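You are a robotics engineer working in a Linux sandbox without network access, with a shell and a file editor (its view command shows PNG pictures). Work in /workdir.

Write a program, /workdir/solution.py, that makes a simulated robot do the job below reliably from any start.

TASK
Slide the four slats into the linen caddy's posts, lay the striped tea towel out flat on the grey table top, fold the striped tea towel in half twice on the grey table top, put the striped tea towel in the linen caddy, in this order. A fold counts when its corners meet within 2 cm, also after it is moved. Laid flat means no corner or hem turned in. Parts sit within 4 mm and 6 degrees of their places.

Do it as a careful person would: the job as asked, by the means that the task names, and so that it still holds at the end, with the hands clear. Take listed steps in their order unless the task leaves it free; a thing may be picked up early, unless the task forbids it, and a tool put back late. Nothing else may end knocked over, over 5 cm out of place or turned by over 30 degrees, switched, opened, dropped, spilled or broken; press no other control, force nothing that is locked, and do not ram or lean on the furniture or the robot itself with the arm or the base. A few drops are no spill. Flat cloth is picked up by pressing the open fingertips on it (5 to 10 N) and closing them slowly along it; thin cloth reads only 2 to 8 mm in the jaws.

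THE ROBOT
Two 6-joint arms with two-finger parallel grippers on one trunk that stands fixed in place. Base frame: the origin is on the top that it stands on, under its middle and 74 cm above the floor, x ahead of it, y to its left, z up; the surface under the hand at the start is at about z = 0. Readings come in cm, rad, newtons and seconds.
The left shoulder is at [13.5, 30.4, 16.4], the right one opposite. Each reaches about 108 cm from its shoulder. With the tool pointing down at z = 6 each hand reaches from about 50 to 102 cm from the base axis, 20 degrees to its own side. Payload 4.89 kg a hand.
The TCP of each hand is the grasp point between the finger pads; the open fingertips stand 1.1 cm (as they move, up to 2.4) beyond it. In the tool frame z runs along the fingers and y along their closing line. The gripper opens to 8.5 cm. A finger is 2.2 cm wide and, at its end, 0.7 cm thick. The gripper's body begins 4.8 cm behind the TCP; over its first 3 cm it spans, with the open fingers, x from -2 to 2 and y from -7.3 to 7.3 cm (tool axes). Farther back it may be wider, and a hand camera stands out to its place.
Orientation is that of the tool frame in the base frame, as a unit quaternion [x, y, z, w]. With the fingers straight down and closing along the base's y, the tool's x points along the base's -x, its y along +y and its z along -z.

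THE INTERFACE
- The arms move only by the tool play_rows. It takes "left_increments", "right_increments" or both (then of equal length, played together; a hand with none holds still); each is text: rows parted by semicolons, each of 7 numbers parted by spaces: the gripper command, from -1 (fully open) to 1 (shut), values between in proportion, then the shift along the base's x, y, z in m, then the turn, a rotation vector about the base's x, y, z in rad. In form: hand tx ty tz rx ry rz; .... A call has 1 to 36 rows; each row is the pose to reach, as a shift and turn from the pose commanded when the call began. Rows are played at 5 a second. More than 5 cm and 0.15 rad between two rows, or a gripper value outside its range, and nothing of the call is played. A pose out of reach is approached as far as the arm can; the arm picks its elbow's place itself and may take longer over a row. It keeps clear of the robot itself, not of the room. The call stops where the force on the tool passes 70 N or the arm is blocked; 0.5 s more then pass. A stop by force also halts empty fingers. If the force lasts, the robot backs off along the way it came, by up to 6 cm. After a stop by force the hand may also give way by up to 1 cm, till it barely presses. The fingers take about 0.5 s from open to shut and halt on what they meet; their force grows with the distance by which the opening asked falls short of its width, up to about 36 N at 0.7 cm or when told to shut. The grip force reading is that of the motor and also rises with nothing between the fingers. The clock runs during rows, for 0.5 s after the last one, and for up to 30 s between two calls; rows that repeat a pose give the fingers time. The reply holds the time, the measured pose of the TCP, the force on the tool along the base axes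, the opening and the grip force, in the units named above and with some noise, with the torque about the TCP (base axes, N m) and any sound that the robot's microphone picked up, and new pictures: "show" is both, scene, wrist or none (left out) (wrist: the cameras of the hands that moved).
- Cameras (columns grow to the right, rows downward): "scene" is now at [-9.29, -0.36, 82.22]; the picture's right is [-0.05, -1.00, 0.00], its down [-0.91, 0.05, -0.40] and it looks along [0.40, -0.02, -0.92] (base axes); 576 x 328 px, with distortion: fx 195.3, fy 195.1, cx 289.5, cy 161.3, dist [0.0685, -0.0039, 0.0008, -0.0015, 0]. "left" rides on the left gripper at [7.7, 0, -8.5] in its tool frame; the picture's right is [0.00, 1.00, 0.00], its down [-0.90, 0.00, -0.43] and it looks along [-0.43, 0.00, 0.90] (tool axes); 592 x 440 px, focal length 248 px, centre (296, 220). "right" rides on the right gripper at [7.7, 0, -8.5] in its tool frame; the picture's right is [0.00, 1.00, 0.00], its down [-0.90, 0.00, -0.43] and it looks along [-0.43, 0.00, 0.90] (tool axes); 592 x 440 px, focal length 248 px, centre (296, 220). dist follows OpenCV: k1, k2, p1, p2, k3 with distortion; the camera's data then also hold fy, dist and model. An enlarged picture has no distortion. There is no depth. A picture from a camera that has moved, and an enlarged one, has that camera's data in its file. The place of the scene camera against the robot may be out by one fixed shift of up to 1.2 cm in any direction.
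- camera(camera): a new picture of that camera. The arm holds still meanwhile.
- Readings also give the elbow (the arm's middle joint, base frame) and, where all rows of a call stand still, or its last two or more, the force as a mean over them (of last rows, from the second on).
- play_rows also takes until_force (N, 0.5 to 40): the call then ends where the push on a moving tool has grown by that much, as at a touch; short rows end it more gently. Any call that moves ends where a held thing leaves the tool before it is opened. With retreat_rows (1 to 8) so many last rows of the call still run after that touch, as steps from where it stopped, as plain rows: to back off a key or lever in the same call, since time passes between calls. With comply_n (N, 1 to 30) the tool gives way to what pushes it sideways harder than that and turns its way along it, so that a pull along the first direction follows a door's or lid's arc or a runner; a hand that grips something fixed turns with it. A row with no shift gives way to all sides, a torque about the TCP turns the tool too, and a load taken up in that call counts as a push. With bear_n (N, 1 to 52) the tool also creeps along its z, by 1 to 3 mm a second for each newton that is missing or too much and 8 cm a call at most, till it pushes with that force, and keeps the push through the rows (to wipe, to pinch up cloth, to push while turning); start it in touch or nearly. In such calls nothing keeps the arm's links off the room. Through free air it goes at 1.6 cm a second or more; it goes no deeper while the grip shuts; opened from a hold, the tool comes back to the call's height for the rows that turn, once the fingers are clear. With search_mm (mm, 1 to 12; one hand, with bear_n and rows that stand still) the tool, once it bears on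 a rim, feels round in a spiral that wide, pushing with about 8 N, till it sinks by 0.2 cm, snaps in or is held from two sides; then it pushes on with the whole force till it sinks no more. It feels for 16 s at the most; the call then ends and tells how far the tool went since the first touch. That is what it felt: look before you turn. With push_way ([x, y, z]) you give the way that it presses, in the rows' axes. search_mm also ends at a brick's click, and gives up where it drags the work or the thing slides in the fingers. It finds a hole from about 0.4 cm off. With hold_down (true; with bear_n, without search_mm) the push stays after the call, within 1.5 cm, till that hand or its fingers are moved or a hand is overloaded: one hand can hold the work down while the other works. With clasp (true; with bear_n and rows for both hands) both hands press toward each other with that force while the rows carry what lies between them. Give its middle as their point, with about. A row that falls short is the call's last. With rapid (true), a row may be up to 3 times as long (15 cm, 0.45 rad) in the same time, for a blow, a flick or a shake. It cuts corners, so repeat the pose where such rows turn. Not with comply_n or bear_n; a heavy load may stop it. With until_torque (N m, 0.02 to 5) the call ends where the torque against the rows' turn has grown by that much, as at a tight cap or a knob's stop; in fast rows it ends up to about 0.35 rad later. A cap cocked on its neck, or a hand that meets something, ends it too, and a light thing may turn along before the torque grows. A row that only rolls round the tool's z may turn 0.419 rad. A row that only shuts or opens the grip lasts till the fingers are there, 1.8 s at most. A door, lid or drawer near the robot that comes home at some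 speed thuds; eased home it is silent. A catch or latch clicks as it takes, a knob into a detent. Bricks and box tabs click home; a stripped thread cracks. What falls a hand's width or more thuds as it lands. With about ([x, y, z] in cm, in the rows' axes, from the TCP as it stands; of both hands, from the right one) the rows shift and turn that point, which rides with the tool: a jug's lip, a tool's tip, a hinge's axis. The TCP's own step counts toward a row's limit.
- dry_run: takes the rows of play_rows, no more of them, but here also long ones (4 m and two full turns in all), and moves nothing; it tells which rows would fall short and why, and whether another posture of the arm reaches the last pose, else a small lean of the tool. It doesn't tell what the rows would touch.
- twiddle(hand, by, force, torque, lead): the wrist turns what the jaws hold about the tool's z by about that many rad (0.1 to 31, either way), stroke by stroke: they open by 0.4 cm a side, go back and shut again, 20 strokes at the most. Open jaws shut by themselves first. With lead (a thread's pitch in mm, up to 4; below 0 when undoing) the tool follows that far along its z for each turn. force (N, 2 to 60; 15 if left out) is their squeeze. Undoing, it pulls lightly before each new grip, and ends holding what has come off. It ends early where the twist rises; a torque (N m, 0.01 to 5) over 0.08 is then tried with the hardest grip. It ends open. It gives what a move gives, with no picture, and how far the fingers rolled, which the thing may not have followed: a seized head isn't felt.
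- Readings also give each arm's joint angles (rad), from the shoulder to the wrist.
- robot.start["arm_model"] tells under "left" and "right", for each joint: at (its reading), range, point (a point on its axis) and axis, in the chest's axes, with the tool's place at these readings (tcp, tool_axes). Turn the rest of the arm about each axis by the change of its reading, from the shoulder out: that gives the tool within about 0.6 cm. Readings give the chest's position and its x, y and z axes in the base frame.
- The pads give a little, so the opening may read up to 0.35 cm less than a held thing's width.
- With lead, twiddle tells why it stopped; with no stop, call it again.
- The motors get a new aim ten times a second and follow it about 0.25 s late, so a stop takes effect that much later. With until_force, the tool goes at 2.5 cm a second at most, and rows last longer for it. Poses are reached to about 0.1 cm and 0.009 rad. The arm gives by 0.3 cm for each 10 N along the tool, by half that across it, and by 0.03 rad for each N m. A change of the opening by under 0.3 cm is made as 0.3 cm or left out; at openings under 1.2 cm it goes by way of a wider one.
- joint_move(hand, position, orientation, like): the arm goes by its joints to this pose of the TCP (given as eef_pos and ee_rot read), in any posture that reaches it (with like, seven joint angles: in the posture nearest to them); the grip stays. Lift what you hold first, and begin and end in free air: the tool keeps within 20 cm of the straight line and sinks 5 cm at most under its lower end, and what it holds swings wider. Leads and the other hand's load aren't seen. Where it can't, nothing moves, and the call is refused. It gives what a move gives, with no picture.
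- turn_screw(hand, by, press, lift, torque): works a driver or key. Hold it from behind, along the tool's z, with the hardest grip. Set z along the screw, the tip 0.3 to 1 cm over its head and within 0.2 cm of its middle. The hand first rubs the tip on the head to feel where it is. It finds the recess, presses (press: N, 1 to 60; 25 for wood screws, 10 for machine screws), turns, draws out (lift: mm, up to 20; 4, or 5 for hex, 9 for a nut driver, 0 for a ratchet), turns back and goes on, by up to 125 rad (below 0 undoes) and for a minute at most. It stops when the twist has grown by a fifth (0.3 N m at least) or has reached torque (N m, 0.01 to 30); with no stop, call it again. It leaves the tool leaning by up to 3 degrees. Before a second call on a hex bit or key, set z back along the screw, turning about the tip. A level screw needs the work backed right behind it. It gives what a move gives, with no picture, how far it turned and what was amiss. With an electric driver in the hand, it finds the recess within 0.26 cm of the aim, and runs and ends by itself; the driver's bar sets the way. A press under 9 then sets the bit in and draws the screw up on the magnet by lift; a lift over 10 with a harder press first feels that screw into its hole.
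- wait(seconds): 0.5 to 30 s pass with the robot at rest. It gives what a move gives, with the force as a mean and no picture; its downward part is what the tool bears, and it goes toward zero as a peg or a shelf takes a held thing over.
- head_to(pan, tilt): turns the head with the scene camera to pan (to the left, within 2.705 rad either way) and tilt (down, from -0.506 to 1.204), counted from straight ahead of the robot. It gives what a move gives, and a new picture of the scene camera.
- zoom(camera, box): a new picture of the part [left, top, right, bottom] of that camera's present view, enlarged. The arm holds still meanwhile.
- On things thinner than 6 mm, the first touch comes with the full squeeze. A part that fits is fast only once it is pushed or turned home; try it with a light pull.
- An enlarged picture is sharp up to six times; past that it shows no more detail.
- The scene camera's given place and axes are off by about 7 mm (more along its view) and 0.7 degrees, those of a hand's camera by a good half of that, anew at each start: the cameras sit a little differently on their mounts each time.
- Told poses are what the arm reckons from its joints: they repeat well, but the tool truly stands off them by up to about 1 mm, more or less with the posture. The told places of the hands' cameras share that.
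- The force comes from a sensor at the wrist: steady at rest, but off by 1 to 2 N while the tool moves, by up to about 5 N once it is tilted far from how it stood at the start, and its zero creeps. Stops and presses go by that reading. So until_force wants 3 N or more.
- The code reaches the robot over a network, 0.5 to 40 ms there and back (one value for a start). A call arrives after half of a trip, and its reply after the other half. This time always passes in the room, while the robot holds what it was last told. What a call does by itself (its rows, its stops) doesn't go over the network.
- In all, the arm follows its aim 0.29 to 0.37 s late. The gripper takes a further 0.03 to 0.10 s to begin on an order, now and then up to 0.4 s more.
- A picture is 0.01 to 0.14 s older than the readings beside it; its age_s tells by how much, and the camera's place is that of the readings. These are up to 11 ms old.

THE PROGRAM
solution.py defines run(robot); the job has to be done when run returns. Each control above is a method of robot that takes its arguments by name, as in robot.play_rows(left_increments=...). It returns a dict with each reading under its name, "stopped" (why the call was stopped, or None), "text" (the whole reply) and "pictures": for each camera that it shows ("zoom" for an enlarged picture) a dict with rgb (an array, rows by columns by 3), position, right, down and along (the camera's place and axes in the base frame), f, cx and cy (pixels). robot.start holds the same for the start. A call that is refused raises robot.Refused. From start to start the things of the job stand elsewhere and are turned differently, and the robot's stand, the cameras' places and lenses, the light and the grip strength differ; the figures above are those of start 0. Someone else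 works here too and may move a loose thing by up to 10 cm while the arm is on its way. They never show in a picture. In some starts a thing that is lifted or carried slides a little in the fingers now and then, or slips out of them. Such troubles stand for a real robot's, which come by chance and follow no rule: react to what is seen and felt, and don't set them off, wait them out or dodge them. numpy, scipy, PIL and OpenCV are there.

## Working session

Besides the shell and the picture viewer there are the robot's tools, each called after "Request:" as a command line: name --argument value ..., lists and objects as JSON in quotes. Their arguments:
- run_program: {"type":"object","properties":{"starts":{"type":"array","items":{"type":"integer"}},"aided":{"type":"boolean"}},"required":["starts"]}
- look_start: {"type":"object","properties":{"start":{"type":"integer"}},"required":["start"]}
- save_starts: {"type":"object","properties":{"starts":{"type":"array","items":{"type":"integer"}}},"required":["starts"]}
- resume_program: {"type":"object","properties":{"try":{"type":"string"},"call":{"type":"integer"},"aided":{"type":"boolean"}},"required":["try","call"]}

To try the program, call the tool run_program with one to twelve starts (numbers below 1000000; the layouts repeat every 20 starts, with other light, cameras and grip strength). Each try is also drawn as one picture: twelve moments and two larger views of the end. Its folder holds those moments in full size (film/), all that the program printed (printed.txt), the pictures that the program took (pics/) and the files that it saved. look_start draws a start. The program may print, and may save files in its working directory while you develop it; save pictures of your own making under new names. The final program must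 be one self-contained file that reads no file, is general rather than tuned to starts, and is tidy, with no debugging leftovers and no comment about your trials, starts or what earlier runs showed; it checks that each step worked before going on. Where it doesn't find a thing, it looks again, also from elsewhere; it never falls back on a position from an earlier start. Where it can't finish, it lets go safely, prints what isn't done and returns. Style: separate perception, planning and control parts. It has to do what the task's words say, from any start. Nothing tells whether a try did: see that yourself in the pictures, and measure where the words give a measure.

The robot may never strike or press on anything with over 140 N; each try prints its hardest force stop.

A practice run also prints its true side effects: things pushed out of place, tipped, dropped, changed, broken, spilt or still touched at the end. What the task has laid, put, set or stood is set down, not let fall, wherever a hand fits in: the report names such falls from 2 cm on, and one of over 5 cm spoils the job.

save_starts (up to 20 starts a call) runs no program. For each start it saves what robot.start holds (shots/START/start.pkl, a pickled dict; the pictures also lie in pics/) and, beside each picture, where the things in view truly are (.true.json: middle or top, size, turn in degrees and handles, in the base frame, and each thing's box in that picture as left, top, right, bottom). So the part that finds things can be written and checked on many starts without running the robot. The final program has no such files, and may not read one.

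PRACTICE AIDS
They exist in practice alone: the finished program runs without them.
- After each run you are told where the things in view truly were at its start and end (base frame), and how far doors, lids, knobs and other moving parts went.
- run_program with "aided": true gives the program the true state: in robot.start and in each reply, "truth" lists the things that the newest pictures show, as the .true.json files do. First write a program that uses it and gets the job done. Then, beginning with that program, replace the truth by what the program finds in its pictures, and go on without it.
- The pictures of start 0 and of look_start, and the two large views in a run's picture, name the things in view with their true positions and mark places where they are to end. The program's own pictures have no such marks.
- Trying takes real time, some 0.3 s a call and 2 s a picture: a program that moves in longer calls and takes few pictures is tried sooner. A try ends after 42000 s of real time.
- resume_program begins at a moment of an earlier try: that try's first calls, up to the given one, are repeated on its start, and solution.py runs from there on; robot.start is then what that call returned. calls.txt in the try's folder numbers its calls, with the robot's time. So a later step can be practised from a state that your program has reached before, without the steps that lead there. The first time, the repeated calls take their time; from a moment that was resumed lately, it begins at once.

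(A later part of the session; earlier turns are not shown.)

```bash
cd /workdir; cat src/70_survey.py src/72_slats.py src/52_slat_plans.py
```

```text
# ======================================================================================
# The job: keeping track of the caddy
# ======================================================================================

OUT_OF_SIGHT = {LEFT: hand_pose([58.0, 30.0, 36.0], 0.0), RIGHT: hand_pose([58.0, -12.0, 36.0], 0.0)}
OUT_OF_THE_WAY = {LEFT: hand_pose([48.0, 42.0, 30.0], 0.0), RIGHT: hand_pose([48.0, -42.0, 30.0], 0.0)}
WORK_AREA = block((45.0, -3.0), (30.0, 62.0), POST_TOP)


class CaddyWatch:
    """Knows where the caddy is, which of its sides are filled, and where the loose slats are."""

    def __init__(self, arms, cameras):
        self.arms, self.cameras = arms, cameras
        self.caddy = None
        self.filled = set()
        self.loose = []

    def seated(self, caddy=None):
        return [slots(caddy or self.caddy)[side] for side in sorted(self.filled)]

    def overview(self):
        self.arms.travel(OUT_OF_SIGHT)
        return self.cameras.look("scene", WORK_AREA)

    def view_from(self, hand, pose, points):
        other, = set(HANDS) - {hand}
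        self.arms.travel({hand: pose, other: OUT_OF_THE_WAY[other]})
        self.arms.rest()
        return self.cameras.look(hand, points)

    def search(self):
        """Find the caddy roughly: from the head, or failing that from a hand."""
        caddy = spot_caddy(self.overview())
        for y in (10.0, 35.0, -15.0):
            caddy = caddy or spot_caddy(self.view_from(LEFT, viewpoint([45.0, y, 0.0], 0.0, 0.1, 46.0), WORK_AREA))
        if caddy is None:
            raise Setback("the caddy is not to be seen")
        self.caddy = self.turned_like_before(caddy)

    def turned_like_before(self, caddy):
        before = self.caddy.pose.yaw if self.caddy else 0.0
        return caddy.at(Pose(caddy.pose.place, spin(before + wrap(caddy.pose.yaw - before, np.pi))))

    def surroundings(self):
        return self.caddy.pose.outward(block((0.0, 0.0), CADDY_HALF + 2.5, POST_TOP))

    def sighting(self, view, freedom, held=()):
        """The caddy fitted to a picture, from where it was or else from where it is spotted."""
        for spot in (lambda _: self.caddy, spot_caddy):
            guess = spot(view)
            if guess is not None:
                guess = self.turned_like_before(guess)
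                fit = fit_body([view], guess, freedom, [*self.seated(guess), *self.loose, *held])
                if fit.agreement > 0.75:
                    return fit
        return None

    def calibrate(self, hand):
        """Look at the caddy from several sides to learn how this hand's camera is mounted."""
        sightings = []
        for yaw, aside in itertools.product((0.0, -np.pi / 2, -np.pi / 4), (15.0, -15.0)):
            yaw *= SIDE[hand]
            target = self.caddy.pose.place + at_height(aside * left_of(direction(yaw)), 3.0)
            if len(sightings) < 4 and within_reach(hand, target + [4.0, -4.0 * SIDE[hand], 0.0]):
                view = self.view_from(hand, viewpoint(target, yaw, 0.1, 36.0), self.surroundings())
                fit = self.sighting(view, NEARLY_ON_TABLE)
                sightings += fit.matches if fit else []
        if len(sightings) >= 3:
            correction, caddy, error = calibrate(sightings, self.caddy)
            if error < 0.6:
                self.cameras.corrections[hand], self.caddy = correction, caddy
                return
        raise Setback(f"the {hand} camera's views of the caddy don't agree")

    def measure(self, hand=LEFT, aside=0.0):
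        """Look at the caddy from above and take its place from that."""
        for _ in range(2):
            pose = viewpoint(self.caddy.pose.place + [0.0, aside, 3.0], 0.0, 0.1, 38.0)
            view = self.view_from(hand, pose, self.surroundings())
            fit = self.sighting(view, ON_TABLE)
            if fit:
                self.caddy = fit.body
                return view
            self.search()
        raise Setback("the caddy can't be made out clearly")

    def check_slats(self):
        """Measure the caddy and forget every slat that isn't where it should be."""
        view = self.measure(aside=5.0)
        for side in sorted(self.filled):
            slot = slots(self.caddy)[side]
            others = [self.caddy, *self.loose, *(slots(self.caddy)[other] for other in self.filled - {side})]
            fit = fit_body([view], slot, ON_TABLE / 20, others, 5)
            if fit.agreement < 0.5 or not sits_in(fit.body, slot):
                self.filled.remove(side)
        if self.loose:
            view = self.cameras.look(LEFT, np.concatenate([slat.corners() for slat in self.loose]))
            fits = [fit_body([view], slat, ON_TABLE / 10, self.beside(slat), 5) for slat in self.loose]
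            self.loose = [slat for slat, fit in zip(self.loose, fits) if fit.agreement > 0.5]

    def beside(self, slat):
        return [self.caddy, *self.seated(), *(other for other in self.loose if other is not slat)]

    def missing(self):
        """The lengths of the slats that aren't accounted for."""
        return set(Counter(map(slat_length, slots(self.caddy))) - Counter(map(slat_length, self.seated() + self.loose)))

    def inspect(self, place, yaw):
        """Look for slats round a place, from above it and from both sides of this direction."""
        middle, yaw = at_height(place, 2.0), easier_yaw(LEFT, place, yaw)
        poses = [viewpoint(middle + at_height(aside * left_of(direction(yaw))), yaw, 0.1, 37.0)
                 for aside in np.linspace(-18.0, 18.0, 13)]
        poses = [pose for pose in poses if within_reach(LEFT, pose.place)]
        if len(poses) < 5:
            return
        above = min(poses[2:-2], key=lambda pose: distance(pose.place, middle))
        views = [self.view_from(LEFT, pose, block(place, (18.0, 18.0), POST_TOP))
                 for pose in (poses[0], above, poses[-1])]
        for slat in find_slats(views, middle, self.caddy, self.seated() + self.loose, self.missing()):
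            sides = {side for side, slot in enumerate(slots(self.caddy)) if sits_in(slat, slot)}
            self.filled |= sides
            self.loose += [] if sides else [slat]

    def take_stock(self, last_seen=None):
        """Account for all four slats, looking first where one was last seen and then everywhere."""
        self.check_slats()
        if self.missing() and last_seen is not None:
            self.inspect(last_seen.place, last_seen.yaw)
        if self.missing():
            known = [*self.seated(), *self.loose]
            patches = spot_green(self.overview())
            patches.sort(key=lambda patch: any(slat.gap([at_height(patch[0], 3.0)]) < 3.0 for slat in known))
            for place, yaw in patches:
                if self.missing():
                    self.inspect(place, yaw)


# ======================================================================================
# The job: the slats
# ======================================================================================

class SlatFitter:
    """Slides the slats into the posts with the left hand."""

    def __init__(self, arms, cameras, watch):
        self.arms, self.cameras, self.watch = arms, cameras, watch
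        self.last_seen = None

    def fit_all(self):
        watch = self.watch
        for _ in range(16):
            watch.take_stock(self.last_seen)
            empty = {side: slot for side, slot in enumerate(slots(watch.caddy)) if side not in watch.filled}
            if not empty:
                return
            choices = [(slat, slat_grasp(slat, watch.beside(slat)), side) for slat in watch.loose
                       for side, slot in empty.items() if slat_length(slot) == slat_length(slat)]
            if not choices:
                raise Setback("a slat is not to be found")
            slat, grasp, side = min(choices, key=lambda choice: distance(choice[0].pose.place, watch.caddy.pose.place))
            try:
                self.advance(slat, grasp, side)
            except Setback as setback:
                print(f"Trying a slat again: {setback}")
                self.let_go()
        raise Setback("a slat won't go into its posts")

    def advance(self, slat, grasp, side):
        """Bring a slat one step nearer: free it, lay it flat, stand it up or slide it in."""
        grasp = self.approach(slat, grasp)
        held = grasp.pose.inward(self.last_seen.place)
        if grasp.room < 0.0 and not grasp.by_faces:
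            self.draw_clear(slat, grasp)
            return
        self.pick(slat, grasp)
        if grasp.by_faces:
            self.slide_in(slat, held, side)
        elif grasp.lean > 1.25 and self.arms.opening(LEFT) > SLAT_HEIGHT - 0.4:
            self.stand_up(held)
        else:
            self.set_on_floor(LEFT, held)

    def approach(self, slat, grasp):
        """Stop over the slat and make sure that it is still there."""
        others = self.watch.beside(slat)
        self.watch.loose = [other for other in self.watch.loose if other is not slat]
        self.last_seen = slat.pose
        self.arms.travel({LEFT: grasp.pose.shifted(12.0 * UP)}, width=grasp.width)
        fit = fit_body([self.cameras.look(LEFT, slat.corners())], slat, ON_TABLE / 10, others, 6)
        if fit.agreement < 0.35:
            raise Setback("the slat has been moved")
        if grasp.lean > 0.1:
            return grasp
        self.last_seen = fit.body.pose
        return slat_grasp(fit.body, others)

    def pick(self, slat, grasp):
        arms = self.arms
        arms.move({LEFT: grasp.pose.nudged([0.0, 0.0, -4.5, 0.0, 0.0, 0.0])})
        if arms.push(LEFT, grasp.pose.place - arms.aims[LEFT].place, 5.0, step=0.5):
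            if distance(arms.pose(LEFT).place, grasp.pose.place) > (1.5 if grasp.by_faces else 0.4):
                raise Setback("the fingers don't get round the slat")
            arms.shift([LEFT], 0.25 * UP)
        arms.grip([LEFT], 0.0)
        self.check_hold(LEFT)
        self.carry(LEFT, arms.aims[LEFT].shifted((CARRY_HEIGHT - slat.corners()[:, 2].min()) * UP))

    def holds(self, hand):
        return self.arms.widths[hand] == 0.0 and self.arms.opening(hand) > SLAT_THICKNESS / 2

    def check_hold(self, hand):
        if not self.holds(hand):
            raise Setback("the slat is not in the fingers")

    def carry(self, hand, *poses):
        try:
            self.arms.move(*({hand: pose} for pose in poses), step=3.0)
        finally:
            self.last_seen = self.arms.pose(hand)
        self.check_hold(hand)

    def slide_in(self, slat, held, side):
        arms, watch = self.arms, self.watch
        home = holding_pose(LEFT, held, slots(watch.caddy)[side].pose, arms.aims[LEFT].yaw + np.pi)
        inward = unit(at_height(watch.caddy.pose.place - slots(watch.caddy)[side].pose.place))
        self.carry(LEFT, home.shifted(3.0 * inward + (CARRY_HEIGHT - CADDY_FLOOR) * UP))
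        in_hand = slat.at(arms.pose(LEFT) * Pose(held, FINGERS_DOWN))
        view = self.cameras.look(LEFT, watch.surroundings())
        fit = fit_body([view], watch.caddy, ON_TABLE / 10, [in_hand, *watch.seated()], 5)
        if fit.agreement < 0.3 or distance(fit.body.pose.place, watch.caddy.pose.place) > 0.25:
            watch.measure()
            home = holding_pose(LEFT, held, slots(watch.caddy)[side].pose, home.yaw + np.pi)
        self.carry(LEFT, home.shifted((CARRY_HEIGHT - CADDY_FLOOR) * UP))
        self.find_grooves(home)
        arms.push(LEFT, (home.place[2] - 0.6 - arms.aims[LEFT].place[2]) * UP, 10.0, step=0.4)
        self.release(LEFT)
        watch.filled.add(side)

    def find_grooves(self, home):
        """Lower the slat gently, a little to one side or the other until it enters both posts."""
        arms = self.arms
        rim = home.shifted((POST_TOP - CADDY_FLOOR) * UP)
        arms.push(LEFT, (rim.place[2] + 0.35 - arms.aims[LEFT].place[2]) * UP, 4.0)
        for along, across, turn in GROOVE_SEARCH:
            self.check_hold(LEFT)
            height = max(arms.aims[LEFT].place[2] + 0.15, rim.place[2] + 0.4)
            goal = raised(rim.nudged([along, across, 0.0, 0.0, 0.0, turn]), height)
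            arms.move({LEFT: goal})
            arms.trim(LEFT, goal)
            if not arms.push(LEFT, (rim.place[2] - 1.2 - height) * UP, 3.5, step=0.2):
                return
            arms.shift([LEFT], 0.2 * UP)
        raise Setback("the slat doesn't enter the grooves")

    def release(self, hand):
        self.arms.grip([hand], min(self.arms.opening(hand) + SLAT_OPENING - SLAT_THICKNESS, FULL_OPENING))
        self.arms.move({hand: raised(self.arms.aims[hand], CLEAR_HEIGHT)}, step=3.0)

    def set_on_floor(self, hand, held):
        """Set a slat down slantwise in the middle of the caddy, where there is room all round it."""
        spot = self.watch.caddy.pose * Pose((CARRY_HEIGHT + SLAT_HEIGHT / 2) * UP, spin(0.55))
        self.carry(hand, holding_pose(hand, held, spot, self.arms.aims[hand].yaw + np.pi))
        self.arms.push(hand, -(CARRY_HEIGHT + SLAT_HEIGHT / 2) * UP, 4.0, step=0.4)
        self.release(hand)

    def stand_up(self, held):
        """Pass a slat that is held flat to the right hand, which stands it on its edge."""
        arms = self.arms
        place = at_height(self.watch.caddy.pose.place, CARRY_HEIGHT + SLAT_HEIGHT / 2)
        giver, taker = handover_poses(place, held)
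        self.carry(LEFT, giver)
        taken, taker = taker.inward(place), arms.pose(LEFT) * giver.inverse() * taker
        arms.move({RIGHT: taker.nudged([0.0, 0.0, -7.0, 0.0, 0.0, 0.0])}, width=SLAT_OPENING + 1.0)
        arms.push(RIGHT, taker.place - arms.aims[RIGHT].place, 5.0, step=0.5)
        arms.grip([RIGHT], 0.0)
        self.check_hold(RIGHT)
        arms.grip([LEFT], SLAT_HEIGHT + 1.5)
        arms.move({LEFT: arms.aims[LEFT].nudged([0.0, 0.0, -8.0, 0.0, 0.0, 0.0])}, {LEFT: OUT_OF_THE_WAY[LEFT]})
        self.set_on_floor(RIGHT, taken)

    def draw_clear(self, slat, grasp):
        """Slide a lying slat away from its neighbours with the fingertips."""
        arms, others = self.arms, self.watch.beside(slat)
        ways = [side * at_height(left_of(direction(slat.pose.yaw))) for side in (-1, 1)]
        way = max(ways, key=lambda each: min(thing.gap([at_height(slat.pose.place + 4 * each, 4.0)]) for thing in others))
        arms.move({LEFT: Pose(slat.pose.place + (FINGERTIP + 3.0) * UP, grasp.pose.turn)}, width=0.5)
        arms.push(LEFT, -4.0 * UP, 4.0)
        arms.shift([LEFT], -0.1 * UP)
        arms.push(LEFT, 3.0 * way, 8.0)
        self.release(LEFT)

    def let_go(self):
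        """After a setback: empty hands draw back, and a slat that is still held is set down."""
        arms = self.arms
        holder = next((hand for hand in HANDS if self.holds(hand)), None)
        for hand in set(HANDS) - {holder}:
            if arms.aims[hand].place[2] < 2 * CLEAR_HEIGHT:
                arms.grip([hand], max(arms.widths[hand], SLAT_OPENING))
                arms.move({hand: arms.aims[hand].nudged([0.0, 0.0, -8.0, 0.0, 0.0, 0.0])})
            if holder:
                arms.travel({hand: OUT_OF_THE_WAY[hand]})
        if holder:
            try:
                self.set_on_floor(holder, np.array([0.0, 0.0, SLAT_HEIGHT / 2 - SLAT_BITE]))
            except Setback:
                self.release(holder)


# ======================================================================================
# Planning: the slats
# ======================================================================================

SLAT_OPENING = 2.2
SLAT_BITE = 1.1
CARRY_HEIGHT = POST_TOP + 1.8

# Shifts along and across a slat, and turns, with which it is offered to the grooves.
GROOVE_SEARCH = [(0, 0, 0), (0, 0.08, 0), (0, -0.08, 0), (0, 0, 0.006), (0, 0, -0.006),
                 (0.3, 0, 0), (-0.3, 0, 0), (0, 0.16, 0), (0, -0.16, 0)]


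def slots(caddy):
    """The four slats as they are to sit."""
    x, y = POST_PLACE
    sides = [(LONG_SLAT, 0, -y, 0), (LONG_SLAT, 0, y, 0), (SHORT_SLAT, x, 0, np.pi / 2), (SHORT_SLAT, -x, 0, np.pi / 2)]
    return [slat_body(length, caddy.pose * Pose(np.array([*xy, SLAT_TOP - SLAT_HEIGHT / 2]), spin(yaw)))
            for length, *xy, yaw in sides]


def sits_in(slat, slot):
    """Whether a slat is within 3.5 mm and a few degrees of this place."""
    aligned = np.abs(np.diag((slot.pose.turn.inv() * slat.pose.turn).as_matrix())).min() > np.cos(0.07)
    return slat_length(slat) == slat_length(slot) and aligned and distance(slat.pose.place, slot.pose.place) < 0.35


@dataclass(frozen=True)
class SlatGrasp:
    """A way to take a slat: lean is how far it is from standing, span the width between the jaws."""
    pose: Pose
    width: float
    span: float
    lean: float
    room: float

    @property
    def by_faces(self):
        return self.span == SLAT_THICKNESS


def slat_grasp(slat, obstacles):
    """Take a standing slat by its faces and a fallen one by its edges, where the fingers have room."""
    along, _, upward = slat.pose.turn.as_matrix().T
    upward = upward if upward[2] > 0 else -upward
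    along = along * np.sign(along[:2] @ direction(easier_yaw(LEFT, slat.pose.place, heading(along))))
    over = unit(UP - along[2] * along)
    lean = float(np.arccos(min(upward @ over, 1.0)))
    if lean < 0.45:
        over, span, width, rise = upward, SLAT_THICKNESS, SLAT_OPENING, SLAT_HEIGHT / 2 - SLAT_BITE
    else:
        span = SLAT_HEIGHT * np.sin(lean) + SLAT_THICKNESS * np.cos(lean)
        lower_corner = (SLAT_THICKNESS * np.sin(lean) - SLAT_HEIGHT * np.cos(lean)) / 2
        width, rise = span + 1.1, lower_corner - 0.45 + tip_reach(span)
    turn = Rotation.from_matrix(np.column_stack([-along, np.cross(over, along), -over]))
    grasps = []
    for offset in (0, 2, -2, 4, -4, 6, -6, 8, -8):
        pose = Pose(slat.pose.place + offset * along + rise * over, turn)
        room = min(thing.gap(pose.outward(finger_skin(width))) for thing in obstacles)
        grasps.append(SlatGrasp(pose, width, span, lean, min(room, 0.2)))
    return max(grasps, key=lambda grasp: grasp.room)


def holding_pose(hand, held, goal, near):
    """The hand's pose, with the fingers down, that puts the middle of a held slat at the goal."""
    yaw = near + wrap(goal.yaw - near, np.pi)
    if abs(wrist_angle(hand, goal.place, yaw)) > WRIST_RANGE - 0.3:
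        yaw += np.pi
    pose = hand_pose(goal.place, yaw)
    return pose.shifted(-pose.turn.apply(held))


def handover_poses(place, held):
    """The hands lean apart, so that the right one meets the edge of the slat that the left holds flat."""
    slat = Pose(place, Rotation.from_rotvec([np.pi / 4, 0.0, 0.0]))
    turn = slat.turn.inv() * FINGERS_DOWN
    aside = held[0] - 6.0 * (1 if held[0] > 0 else -1)
    taker = slat * hand_pose([aside, 0.0, SLAT_HEIGHT / 2 - SLAT_BITE + 0.5], 0.0)
    return Pose(place - turn.apply(held), turn), taker
```

```bash
cd /workdir; cat dev/harness.py dev/lib.py dev/mont.py dev/x3.py dev/base0.py dev/e5.py dev/e6.py
```

```text
# ---------------- development harness ----------------
import pickle, time, sys, traceback, os
np.set_printoptions(precision=2, suppress=True, linewidth=200)
_LOG = open('log.txt', 'w', buffering=1)
def log(*a): print(*a, file=_LOG)
class Spy:
    def __init__(s, robot):
        s._r = robot; s.start = robot.start; s.Refused = robot.Refused; s.n = 0; s.last = robot.start; s.truth = robot.start.get('truth')
    def __getattr__(s, name):
        f = getattr(s._r, name)
        def call(**kw):
            who = '/'.join(fr.name for fr in traceback.extract_stack()[:-1] if fr.filename == traceback.extract_stack()[-1].filename and fr.name not in ('run', 'follow', 'traced', '<listcomp>', '<dictcomp>', '<genexpr>', '<lambda>'))[-48:]
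            try: r = f(**kw)
            except Exception as e:
                log('REFUSED', who, name, repr(e)[:300]); raise
            s.n += 1
            if 'clock' in r:
                s.last = r
                hs = [h for h in HANDS if h + '_increments' in kw] or (HANDS if name != 'dry_run' else [])
                log('#%d t=%.1f %s' % (s.n, r['clock'], who), *['| %s %s y%.1f F%s T%s op%s' % (h[0], r[h + '_eef_pos'], np.degrees(wrap(Pose(0, Rotation.from_quat(r[h + '_ee_rot'])).yaw + np.pi)), r[h + '_wrist_force'], r[h + '_wrist_torque'], r[h + '_opening']) for h in hs], ('STOP ' + r['stopped'][:90]) if r['stopped'] else '')
                extra = [l for l in r['text'].split('\n') if not l.startswith(('clock', 'left_', 'right_', 'chest', 'head', 'stopped', 'left joints', 'right joints'))]
                if extra: log('  NOTE', *extra)
            for cam, pic in (r.get('pictures') or {}).items():
                s.truth = r.get('truth')
                pickle.dump(dict(pic=pic, cam=kw.get('camera'), who=who, truth=s.truth, last={k: v for k, v in s.last.items() if k not in ('pictures', 'text', 'truth')}), open('snap_%03d.pkl' % s.n, 'wb'))
                log('#%d PIC %s %s' % (s.n, kw.get('camera'), who), *[(t['own_corners'], t['lies_open'], t['top_z']) for t in s.truth or [] if 'own_corners' in t and SHOW_TOWEL])
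            return r
        return call
SHOW_TOWEL = False
def brief(x):
    if isinstance(x, Pose): return 'P(%s y%.2f)' % (x.place.round(2), np.degrees(x.yaw))
    if isinstance(x, Body): return 'B' + brief(x.pose) + str(np.degrees(x.pose.turn.as_euler('ZYX'))[1:].round(1))
    if isinstance(x, Fit): return 'Fit(%s a=%.2f n=%d)' % (brief(x.body), x.agreement, sum(m.expected for m in x.matches))
    if isinstance(x, dict): return '{' + ', '.join('%s: %s' % (k, brief(v)) for k, v in x.items()) + '}'
    if isinstance(x, (list, tuple)): return '[' + ', '.join(brief(v) for v in x[:8]) + ']'
    if isinstance(x, np.ndarray): return str(x.round(2).tolist()) if x.size <= 16 else 'arr%s' % (x.shape,)
    if isinstance(x, (float, np.floating)): return '%.3f' % x
    if x is None or isinstance(x, (str, int, bool, np.bool_)): return str(x)
    if hasattr(x, '__dataclass_fields__') and not isinstance(x, (View, EdgeMatches, Grid)): return type(x).__name__ + '(' + ', '.join(brief(getattr(x, k)) for k in x.__dataclass_fields__) + ')'
    return type(x).__name__
def trace(owner, *names):
    for name in names:
        f = globals().get(name) if owner is None else getattr(owner, name, None)
        if f is None: continue
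        def make(f, name):
            def traced(*a, **k):
                t = time.process_time()
                try: r = f(*a, **k)
                except Setback as e:
                    log('  !', name, 'SETBACK', e); raise
                log('  >', name, brief(r)[:600], '(%.1fs)' % (time.process_time() - t)); return r
            return traced
        if owner is None: globals()[name] = make(f, name)
        else: setattr(owner, name, make(f, name))
def prepared(robot):
    spy = Spy(robot)
    if set(spy.start.get('pictures') or {}) != {'scene', 'left', 'right'} or 'left_eef_pos' not in spy.start:
        st = dict(spy.wait(seconds=0.5)); st['pictures'] = {c: spy.camera(camera=c)['pictures'][c] for c in ('left', 'right', 'scene')}; st['truth'] = spy.truth; spy.start = st
    return spy
def seed():
    import re
    return int(re.findall(r'start(\d+)', os.getcwd())[-1])
import glob,pickle,json,sys,time,os
for _f in sorted(glob.glob('/workdir/src/*.py')): exec(compile(open(_f).read(),_f,'exec'),globals())
from mont import mont
np.set_printoptions(precision=3,suppress=True,linewidth=170)
def snap(run,name): return View.of(pickle.load(open(f'/workdir/runs/{run}/snap_{name}.pkl','rb'))['pic'])
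def truth0(s): return json.load(open(f'/workdir/shots/{s%20}/pics/000_scene.true.json'))['things']
def drawm(m,pose,s=2):
    im=cv2.resize(m.view.rgb[...,::-1],None,fx=s,fy=s,interpolation=cv2.INTER_CUBIC); e=m.errors(pose)
    for p,q,x in zip(m.view.pixels(pose.outward(m.points)),m.pixels,e):
        cv2.circle(im,tuple(np.round((p+.5)*s-.5).astype(int).tolist()),1,(255,0,0) if abs(x)<1 else (0,0,255),-1)
    return im
def rec(run,name): return pickle.load(open(f'/workdir/runs/{run}/snap_{int(name):03d}.pkl','rb'))
def tagged(run,tag):
    L=open(f'/workdir/runs/{run}/log.txt').read().split('\n')
    return ['%03d'%int(L[i-1].split()[0][1:]) for i,l in enumerate(L) if l.startswith(tag)]
def pics(run,pat=''):
    return ['%03d'%int(l.split()[0][1:]) for l in open(f'/workdir/runs/{run}/log.txt') if ' PIC ' in l and pat in l]
def u8(x,lo=0,hi=1): return np.clip((np.asarray(x,float)-lo)/(hi-lo)*255,0,255).astype(np.uint8)
import sys,cv2,numpy as np,pickle,os
def load(f):
    if f.endswith('.pkl'): return pickle.load(open(f,'rb'))['pic']['rgb'][...,::-1].copy()
    return cv2.imread(f)
def mont(ims,cols,out,scale=1.,names=None):
    h=max(i.shape[0] for i in ims); w=max(i.shape[1] for i in ims)
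    rows=(len(ims)+cols-1)//cols
    M=np.zeros((rows*h,cols*w,3),np.uint8)
    for k,i in enumerate(ims):
        y,x=k//cols*h,k%cols*w
        M[y:y+i.shape[0],x:x+i.shape[1]]=i if i.ndim==3 else i[...,None]
        if names: cv2.putText(M,names[k],(x+4,y+int(16/scale)),0,.5/scale,(0,255,255),max(1,int(round(1/scale))))
    if scale!=1: M=cv2.resize(M,None,fx=scale,fy=scale,interpolation=cv2.INTER_AREA)
    cv2.imwrite(out,M)
if __name__=='__main__':
    out,cols,scale=sys.argv[1],int(sys.argv[2]),float(sys.argv[3]); fs=sys.argv[4:]
    mont([load(f) for f in fs],cols,out,scale,[os.path.basename(f)[:-4] for f in fs])
trace(None, 'fit_body', 'find_slats', 'spot_green', 'calibrate', 'spot_caddy'); trace(SlatFitter, 'approach', 'advance')
DROPS = 2
def run(robot):
    robot = prepared(robot); arms = Arms(robot); cams = Cameras(robot, arms); watch = CaddyWatch(arms, cams)
    rng = np.random.default_rng(seed()); when = set(rng.choice(5, DROPS, replace=False).tolist()); count = [0]
    slide = SlatFitter.slide_in
    def dropping(self, slat, held, side):
        count[0] += 1
        if count[0] - 1 in when:
            home = holding_pose(LEFT, held, slots(watch.caddy)[side].pose, arms.aims[LEFT].yaw + np.pi)
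            inward = unit(at_height(watch.caddy.pose.place - slots(watch.caddy)[side].pose.place))
            path = straight_paths(arms.aims, {LEFT: home.shifted(3 * inward + (CARRY_HEIGHT - CADDY_FLOOR) * UP)}, 3)[LEFT]; n = int((len(path) - 2) * rng.uniform(0.05, 1))
            arms.follow({LEFT: path[:n + 2]}, {LEFT: [0] * n + [3] * 2}); self.last_seen = arms.pose(LEFT); raise Setback('on purpose')
        return slide(self, slat, held, side)
    SlatFitter.slide_in = dropping
    arms.grip(HANDS, 2.2)
    watch.search(); watch.calibrate(LEFT)
    try: SlatFitter(arms, cams, watch).fit_all(); print('DONE')
    except Setback as e: print('FAILED', e)
import numpy as np, cv2, pickle, time, os, sys
from scipy.spatial.transform import Rotation as Rot
DOWN = Rot.from_quat([0,1,0,0])
def ori(yaw=0., pitch=0., roll=0.):
    return Rot.from_euler('z',yaw,degrees=True)*Rot.from_euler('y',pitch,degrees=True)*Rot.from_euler('x',roll,degrees=True)*DOWN
class Rig:
    def __init__(s, robot):
        s.r=robot; s.last=robot.start
        s.p={h:np.array(s.last[h+'_eef_pos'],float) for h in('left','right')}
        s.R={h:Rot.from_quat(s.last[h+'_ee_rot']) for h in('left','right')}
        s.g={h:(1. if s.last[h+'_opening']<1 else float(np.clip(1-2*s.last[h+'_opening']/8.5,-1,1))) for h in('left','right')}
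        s.n=0
    def sync(s,h):
        s.p[h]=np.array(s.last[h+'_eef_pos'],float); s.R[h]=Rot.from_quat(s.last[h+'_ee_rot'])
    def move(s, step=4., turn=0.14, hold=0, **kw):
        T={h:kw.pop(h) for h in('left','right') if h in kw}
        n=1
        for h,t in T.items():
            p,R,g=(list(t)+[None,None])[:3]
            p=s.p[h] if p is None else np.array(p,float); R=s.R[h] if R is None else R; g=s.g[h] if g is None else g
            T[h]=(s.p[h].copy(),s.R[h],p-s.p[h],(R*s.R[h].inv()).as_rotvec(),s.g[h],g)
            n=max(n,int(np.ceil(np.linalg.norm(T[h][2])/step)),int(np.ceil(np.linalg.norm(T[h][3])/turn)))
        n=max(n,kw.pop('n',1))
        fr=[(i+1)/n for i in range(n)]+[1.]*hold
        for k in range(0,len(fr),36):
            a={}
            for h,(p0,R0,dp,rv,g0,g) in T.items():
                rows=[]
                for f in fr[k:k+36]:
                    p=p0+f*dp; R=Rot.from_rotvec(f*rv)*R0
                    rows.append(' '.join('%.5f'%v for v in [g0+(g-g0)*f,*((p-s.p[h])/100),*(R*s.R[h].inv()).as_rotvec()]))
                a[h+'_increments']=';'.join(rows); s.p[h]=p; s.R[h]=R; s.g[h]=g
            s.last=s.r.play_rows(**a,**kw)
            if s.last['stopped'] or 'bear_n' in kw:
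                print('STOP',s.last['stopped'])
                for h in T: s.sync(h)
                break
        for h in T: print('t=%.1f'%s.last['clock'],h,'cmd',s.p[h].round(2),'is',s.last[h+'_eef_pos'],'F',s.last[h+'_wrist_force'],'op',s.last[h+'_opening'],s.last[h+'_grip_force'])
        return s.last
    def snap(s,cam,box=None,name=None):
        r=s.r.camera(camera=cam) if box is None else s.r.zoom(camera=cam,box=[int(b) for b in box])
        pic=r['pictures'][cam if box is None else 'zoom']
        s.n+=1
        pickle.dump(dict(pic=pic,reply={k:v for k,v in r.items() if k!='pictures'},last={k:v for k,v in s.last.items() if k!='pictures'},cam=cam,box=box),open('snap_%s.pkl'%(name or '%03d'%s.n),'wb'))
        s.truth=r.get('truth')
        return pic
def proj(pic,P):
    d=np.asarray(P,float)-pic['position']
    return np.stack([pic['cx']+pic['f']*(d@pic['right'])/(d@pic['along']),pic['cy']+pic['f']*(d@pic['down'])/(d@pic['along'])],-1)
def gcmd(w): return 1-2*w/8.5
def towel(g,box=(200,60,420,190)):
    g.snap('scene',box)
    for t in g.truth or []:
        if 'towel' in t['name']:
            print('TOWEL',g.n,{k:v for k,v in t.items() if k in('top_z','own_corners','lies_open')}); return np.array(t['own_corners'])
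def pinch(g,h,xy,yaw,w=4.,f=7.,R=None,n=10,snap=True,z0=7,pre=0):
    R=ori(yaw) if R is None else R
    g.move(**{h:([xy[0],xy[1],z0],R,gcmd(w))})
    g.move(**{h:([xy[0],xy[1],3.1],R)},step=2)
    g.move(**{h:([xy[0],xy[1],0.5],R)},step=.3,until_force=4)
    if snap: g.snap(h)
    if pre: g.move(**{h:(None,)},n=pre,bear_n=f)
    g.move(**{h:(None,None,1.)},n=n,bear_n=f)
    if snap: g.snap(h)
    return g.last[h+'_opening']>0.05
def dry(g,h,p,R):
    row=' '.join('%.4f'%v for v in [g.g[h],*((np.array(p)-g.p[h])/100),*(R*g.R[h].inv()).as_rotvec()])
    r=g.r.dry_run(**{h+'_increments':row}); print('DRY',h,p,(R*DOWN.inv()).as_euler('ZYX',degrees=True).round(),r['text'][:330].replace('\n',' | '))
def both(g,d,**k): return g.move(left=(g.p['left']+d,),right=(g.p['right']+d,),**k)
def unit(v): v=np.asarray(v,float); return v/np.linalg.norm(v)
def ang(v): return np.degrees(np.arctan2(v[1],v[0]))
def play(g,paths,**kw):
    """paths: hand -> list of (p,R,grip)"""
    n=len(next(iter(paths.values())))
    for k in range(0,n,36):
        a={}
        for h,P in paths.items():
            a[h+'_increments']=';'.join(' '.join('%.5f'%v for v in [gg,*((np.array(p)-g.p[h])/100),*(R*g.R[h].inv()).as_rotvec()]) for p,R,gg in P[k:k+36])
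            p,R,gg=P[k:k+36][-1]; g.p[h]=np.array(p,float); g.R[h]=R; g.g[h]=gg
        g.last=g.r.play_rows(**a,**kw)
        if g.last['stopped'] or 'bear_n' in kw:
            print('STOP',g.last['stopped'])
            for h in paths: g.sync(h)
            break
    for h in paths: print('t=%.1f'%g.last['clock'],h,'cmd',g.p[h].round(2),'is',g.last[h+'_eef_pos'],'F',g.last[h+'_wrist_force'],'op',g.last[h+'_opening'],g.last[h+'_grip_force'])
TIP=2.45
def tcp(tip,R): return np.asarray(tip,float)-TIP*R.apply([0,0,1])
def lean(d,deg):
    """top of the gripper leans toward horizontal direction d"""
    return Rot.from_rotvec(np.radians(deg)*np.array([-d[1],d[0],0]))
def pinch2(g,S,Y,w=3.5,dz=.22,n=6,snap=True,z0=7,zs=3.1):
    g.move(**{h:([*S[h],z0],ori(Y[h]),gcmd(w)) for h in S})
    g.move(**{h:([*S[h],zs],) for h in S},step=2)
    for h in S: g.move(**{h:([*S[h],1.],)},step=.3,until_force=4)
    P={h:[(g.p[h]+[0,0,-dz],g.R[h],gcmd(w))]+[(g.p[h]+[0,0,-dz+.06*(k+1)/n+.02*(k%2)],g.R[h],gcmd(w*(1-(k+1)/n))) for k in range(n)] for h in S}
    play(g,P)
    if snap:
        for h in S: g.snap(h)
def fold(g,S,T,Y,n,H,zend=.7,L=0,N=18,w=2.5):
    P={h:[] for h in S}
    for h in S:
        for s in np.linspace(0,1,N+1)[1:]:
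            xy=S[h]+(T[h]-S[h])*(1-np.cos(np.pi*s))/2; z=.2+H*np.sin(np.pi*s)**1.5+zend*s
            R=lean(n,L*s)*ori(Y[h]); P[h].append((tcp([*xy,z],R),R,1))
    play(g,{h:P[h][:N//2] for h in P}); towel(g)
    for h in S: g.snap(h)
    play(g,{h:P[h][N//2:] for h in P}); towel(g)
    g.move(**{h:(None,None,gcmd(w)) for h in S})
    for h in S: g.snap(h)
    play(g,{h:[(g.p[h]+[*(n*a),b],g.R[h],g.g[h]) for a,b in((.5,.3),(2,.4),(3.5,.4),(5,.4),(6,1),(6,4))] for h in S})
def campose(g,h):
    R=Rot.from_quat(g.last[h+'_ee_rot'])
    return dict(position=np.array(g.last[h+'_eef_pos'])+R.apply([7.7,0,-8.5]),right=R.apply([0,1,0]),down=R.apply([-.9028,0,-.43]),along=R.apply([-.43,0,.9028]),f=g.r.start['pictures'][h]['f'],cx=296,cy=220)
def zoomon(g,h,P,name=None,pic=None):
    uv=proj(pic or campose(g,h),P); W,H=(576,328) if h=='scene' else (592,440)
    a=np.clip(uv.min(0)-6,0,[W,H]); b=np.clip(uv.max(0)+6,0,[W,H])
    return g.snap(h,[*a,*b],name)
def boxpts(c,sx,sy,z=6.4): return np.array([[c[0]+a*sx/2,c[1]+b*sy/2,k] for a in(-1,1) for b in(-1,1) for k in(0,z)])
def viewpose(target,yaw,pitch,dist,roll=0):
    R=ori(yaw,pitch,roll); d=R.apply([-np.sin(.15),0,np.cos(.15)])
    return np.array(target)-dist*d-R.apply([7.7,0,-8.5]),R
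def run(robot):
    g=Rig(robot); t0=time.time()
    C=towel(g)
    NL,FL,FR,NR=C[:,:2]
    e=unit(NR-NL); n=np.array([-e[1],e[0]])
    S={'left':NL+1.3*e+1.0*n,'right':NR-1.3*e+1.0*n}; T={'left':FL+1.3*e-.5*n,'right':FR-1.3*e-.5*n}
    Y={'left':ang(n)-90,'right':ang(n)+90}; L={'left':35,'right':0}
    for h in S:
        for k in range(3):
            if pinch(g,h,S[h],Y[h],w=3.5,f=9,n=3): break
    P={h:[] for h in S}
    for h in S:
        for s in np.linspace(0,1,19)[1:]:
            xy=S[h]+(T[h]-S[h])*(1-np.cos(np.pi*s))/2; z=.2+12*np.sin(np.pi*s)**1.5+.7*s
            R=lean(n,L[h]*s)*ori(Y[h]); P[h].append((tcp([*xy,z],R),R,1))
    play(g,{h:P[h][:9] for h in P}); towel(g); g.snap('left'); g.snap('right')
    play(g,{h:P[h][9:] for h in P}); towel(g); g.snap('left'); g.snap('right')
    g.move(left=(None,None,gcmd(2.5)),right=(None,None,gcmd(2.5))); g.snap('left'); g.snap('right'); towel(g)
    both(g,np.array([2,0,3]),step=1)
    g.move(left=([52,-15,20],ori(-90)),right=([52,-50,20],ori(90))); towel(g); g.snap('left'); g.snap('right')
    print(time.time()-t0)
def run(robot):
    g=Rig(robot); t0=time.time()
    C=towel(g)
    NL,FL,FR,NR=C[:,:2]
    e=unit(NR-NL); n=np.array([-e[1],e[0]])
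    S={'left':NL+1.3*e+1.0*n,'right':NR-1.3*e+1.0*n}; T={'left':FL+1.3*e-3.3*n,'right':FR-1.3*e-3.3*n}
    Y={'left':ang(n)-90,'right':ang(n)+90}
    pinch2(g,S,Y)
    fold(g,S,T,Y,n,11)
    g.move(left=([40,10,20],ori(0)),right=([42,-50,20],ori(0))); C=towel(g); g.snap('right')
    print(time.time()-t0)
    Lc=(C[0,:2]+C[1,:2])/2; Rc=(C[2,:2]+C[3,:2])/2
    e=unit(Lc-Rc); n=np.array([-e[1],e[0]])
    S={'right':Rc+6.5*n+1.3*e}; T={'right':Lc+6.5*n-3.8*e}; Y={'right':ang(e)-90}
    pinch2(g,S,Y,w=4.2,zs=3.4)
    fold(g,S,T,Y,e,16,zend=1.,N=22)
    g.move(right=([42,-22,20],ori(0),-1)); C=towel(g); g.snap('right')
    print(time.time()-t0)
```

```bash
cd /workdir; ls runs | tr '\n' ' '; ls runs/009_start*/snap_W*; python3 dev/mont.py v/a.png 4 0.6 $(ls runs/009_start*/snap_W0.pkl | head -8); ls runs/006_start1 runs/008_start1 | tr '\n' ' '
```

```text
002_start0 003_start0 004_start1 005_start1 006_start1 007_start1 008_start1 009_start0 009_start13 009_start2 009_start3 009_start4 009_start5 009_start7 009_start9 010_start0 010_start13 010_start2 010_start3 010_start4 010_start5 010_start7 010_start9 011_start13 011_start2 011_start21 011_start26 011_start28 011_start30 011_start31 011_start32 011_start34 011_start35 011_start36 011_start4 012_start2 012_start21 012_start32 012_start35 012_start37 012_start38 012_start39 012_start4 runs/009_start0/snap_W0.pkl
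runs/009_start0/snap_W1.pkl
runs/009_start13/snap_W0.pkl
runs/009_start13/snap_W1.pkl
runs/009_start2/snap_W0.pkl
runs/009_start2/snap_W1.pkl
runs/009_start3/snap_W0.pkl
runs/009_start3/snap_W1.pkl
runs/009_start4/snap_W0.pkl
runs/009_start4/snap_W1.pkl
runs/009_start5/snap_W0.pkl
runs/009_start5/snap_W1.pkl
runs/009_start7/snap_W0.pkl
runs/009_start7/snap_W1.pkl
runs/009_start9/snap_W0.pkl
runs/009_start9/snap_W1.pkl
runs/006_start1: calls.txt film film.png pics printed.txt snap_001.pkl snap_002.pkl snap_003.pkl snap_004.pkl snap_005.pkl snap_006.pkl snap_007.pkl snap_008.pkl snap_009.pkl snap_010.pkl snap_011.pkl snap_012.pkl snap_013.pkl snap_014.pkl snap_015.pkl snap_016.pkl snap_017.pkl solution.py  runs/008_start1: calls.txt film film.png pics printed.txt snap_001.pkl snap_002.pkl snap_003.pkl snap_004.pkl snap_005.pkl snap_006.pkl snap_007.pkl snap_008.pkl snap_009.pkl snap_010.pkl snap_011.pkl snap_012.pkl snap_013.pkl snap_014.pkl snap_015.pkl snap_016.pkl snap_017.pkl snap_018.pkl solution.py 
```

View /workdir/v/a.png

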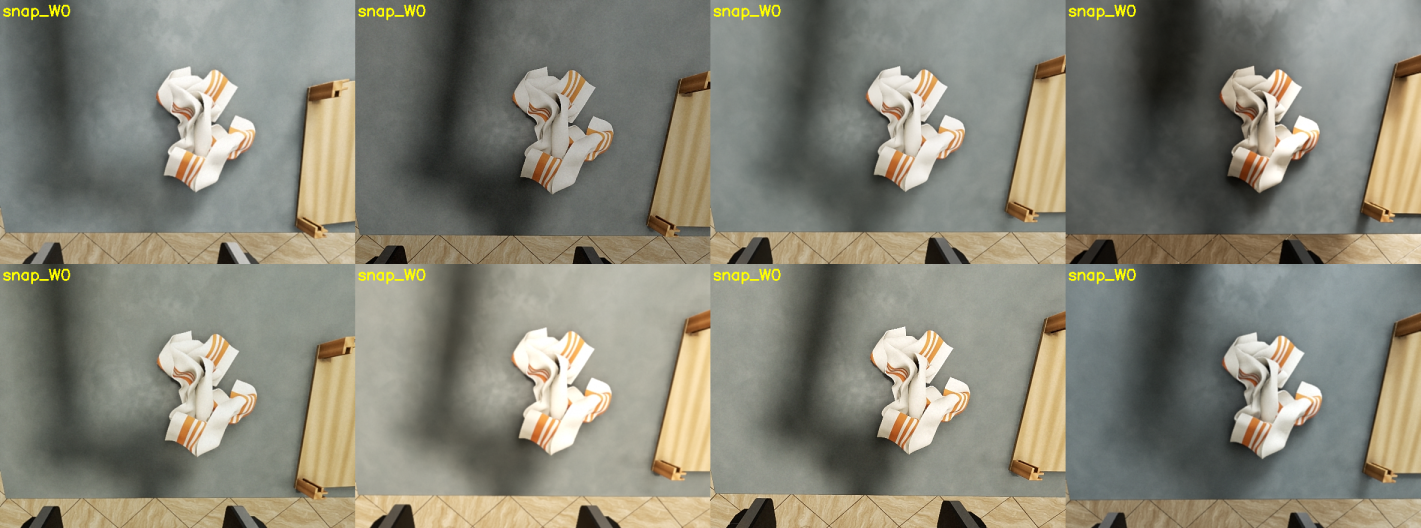

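View /workdir/start0/pics/000_scene.png

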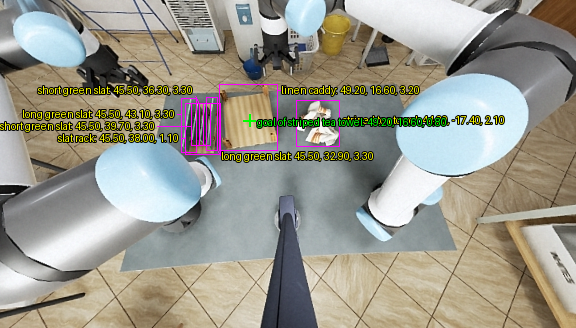

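```bash
cd /workdir; python3 dev/mont.py v/a.png 6 0.42 runs/006_start1/snap_0*.pkl; python3 dev/mont.py v/b.png 6 0.42 runs/008_start1/snap_0*.pkl; cat dev/e4.py; grep TOWEL runs/006_start1/printed.txt runs/008_start1/printed.txt | cut -c1-250
```

```text
def run(robot):
    g=Rig(robot); t0=time.time()
    C=towel(g)
    A,D=C[0][:2],C[3][:2]
    e=unit(D-A); n=np.array([-e[1],e[0]])
    print(e,n)
    for k in range(3):
        if pinch(g,'left',A+1.5*e+1.3*n,ang(n)-90,w=4,f=9,n=4): break
    for k in range(3):
        if pinch(g,'right',D-1.8*e+1.3*n,ang(n)+90,w=4,f=9,n=4): break
    both(g,np.array([3,0,10]),step=2); towel(g)
    g.move(left=([54,-11,34],ori(-90)),right=([54,-51,34],ori(90)),step=3); towel(g)
    for k in range(12):
        r=g.move(right=(g.p['right']+[0,-1,0],),hold=2)
        if r['right_wrist_force'][1]>2: break
    towel(g); g.snap('left'); g.snap('right')
    print(time.time()-t0)
    g.move(right=(g.p['right']+[0,.7,0],))
    both(g,np.array([6,0,-2]),step=2)
    both(g,np.array([-24,0,-25]),step=2.5); towel(g)
    both(g,np.array([-5,0,-4]),step=1.5); towel(g)
    g.move(left=(None,None,gcmd(4)),right=(None,None,gcmd(4))); g.snap('left'); g.snap('right')
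    both(g,np.array([0,0,20])); towel(g); g.snap('left'); g.snap('right')
    print(time.time()-t0)
runs/006_start1/printed.txt:TOWEL 1 {'top_z': 3.0, 'own_corners': [[34.9, -11.9, 0.1], [63.4, -8.3, 0.7], [60.6, -49.6, 0.3], [46.7, -55.5, 0.5]], 'lies_open': 0.77}
runs/006_start1/printed.txt:TOWEL 6 {'top_z': 11.5, 'own_corners': [[39.3, -11.9, 10.1], [63.7, -7.6, 0.6], [58.1, -50.5, 1.5], [50.7, -54.4, 10.6]], 'lies_open': 0.67}
runs/006_start1/printed.txt:TOWEL 7 {'top_z': 32.9, 'own_corners': [[54.0, -9.7, 31.6], [56.6, -9.6, 3.4], [59.7, -52.5, 4.1], [53.8, -52.0, 32.1]], 'lies_open': 0.19}
runs/006_start1/printed.txt:TOWEL 8 {'top_z': 32.9, 'own_corners': [[54.0, -9.8, 31.6], [53.7, -11.0, 3.3], [55.8, -55.2, 3.3], [53.8, -55.0, 32.0]], 'lies_open': 0.09}
runs/006_start1/printed.txt:TOWEL 11 {'top_z': 5.9, 'own_corners': [[35.9, -9.8, 4.6], [58.4, -10.5, 0.6], [60.0, -54.6, 0.1], [35.8, -54.3, 5.1]], 'lies_open': 0.79}
runs/006_start1/printed.txt:TOWEL 12 {'top_z': 2.0, 'own_corners': [[31.0, -9.8, 0.7], [58.4, -10.5, 0.6], [58.8, -55.5, 0.1], [30.8, -54.3, 1.1]], 'lies_open': 0.94}
runs/006_start1/printed.txt:TOWEL 15 {'top_z': 1.8, 'own_corners': [[29.7, -9.9, 0.3], [58.4, -10.5, 0.6], [58.9, -55.4, 0.1], [28.5, -54.5, 1.0]], 'lies_open': 0.96}
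runs/008_start1/printed.txt:TOWEL 1 {'top_z': 1.8, 'own_corners': [[29.7, -9.9, 0.3], [58.4, -10.5, 0.6], [58.9, -55.4, 0.1], [28.5, -54.5, 1.0]], 'lies_open': 0.96}
runs/008_start1/printed.txt:TOWEL 4 {'top_z': 13.8, 'own_corners': [[42.9, -10.2, 11.6], [58.2, -10.8, 0.6], [57.9, -55.7, 0.1], [42.6, -53.5, 13.8]], 'lies_open': 0.59}
runs/008_start1/printed.txt:TOWEL 7 {'top_z': 3.2, 'own_corners': [[55.1, -10.5, 1.0], [59.0, -10.8, 0.1], [57.9, -55.7, 0.1], [55.7, -53.9, 3.2]], 'lies_open': 0.49}
runs/008_start1/printed.txt:TOWEL 10 {'top_z': 1.8, 'own_corners': [[59.9, -10.5, 1.5], [58.9, -10.8, 0.1], [58.0, -55.7, 0.1], [58.5, -55.1, 0.1]], 'lies_open': 0.51}
runs/008_start1/printed.txt:TOWEL 13 {'top_z': 19.3, 'own_corners': [[59.8, -11.8, 1.5], [58.8, -12.0, 0.1], [55.7, -35.9, 17.8], [56.7, -36.9, 18.6]], 'lies_open': 0.29}
runs/008_start1/printed.txt:TOWEL 15 {'top_z': 5.1, 'own_corners': [[59.9, -11.7, 1.4], [58.8, -12.0, 0.1], [56.5, -16.0, 2.6], [57.5, -16.8, 3.2]], 'lies_open': 0.24}
runs/008_start1/printed.txt:TOWEL 17 {'top_z': 3.5, 'own_corners': [[60.4, -11.8, 0.6], [58.8, -12.0, 0.1], [58.3, -10.8, 1.4], [59.4, -10.5, 2.2]], 'lies_open': 0.27}
```

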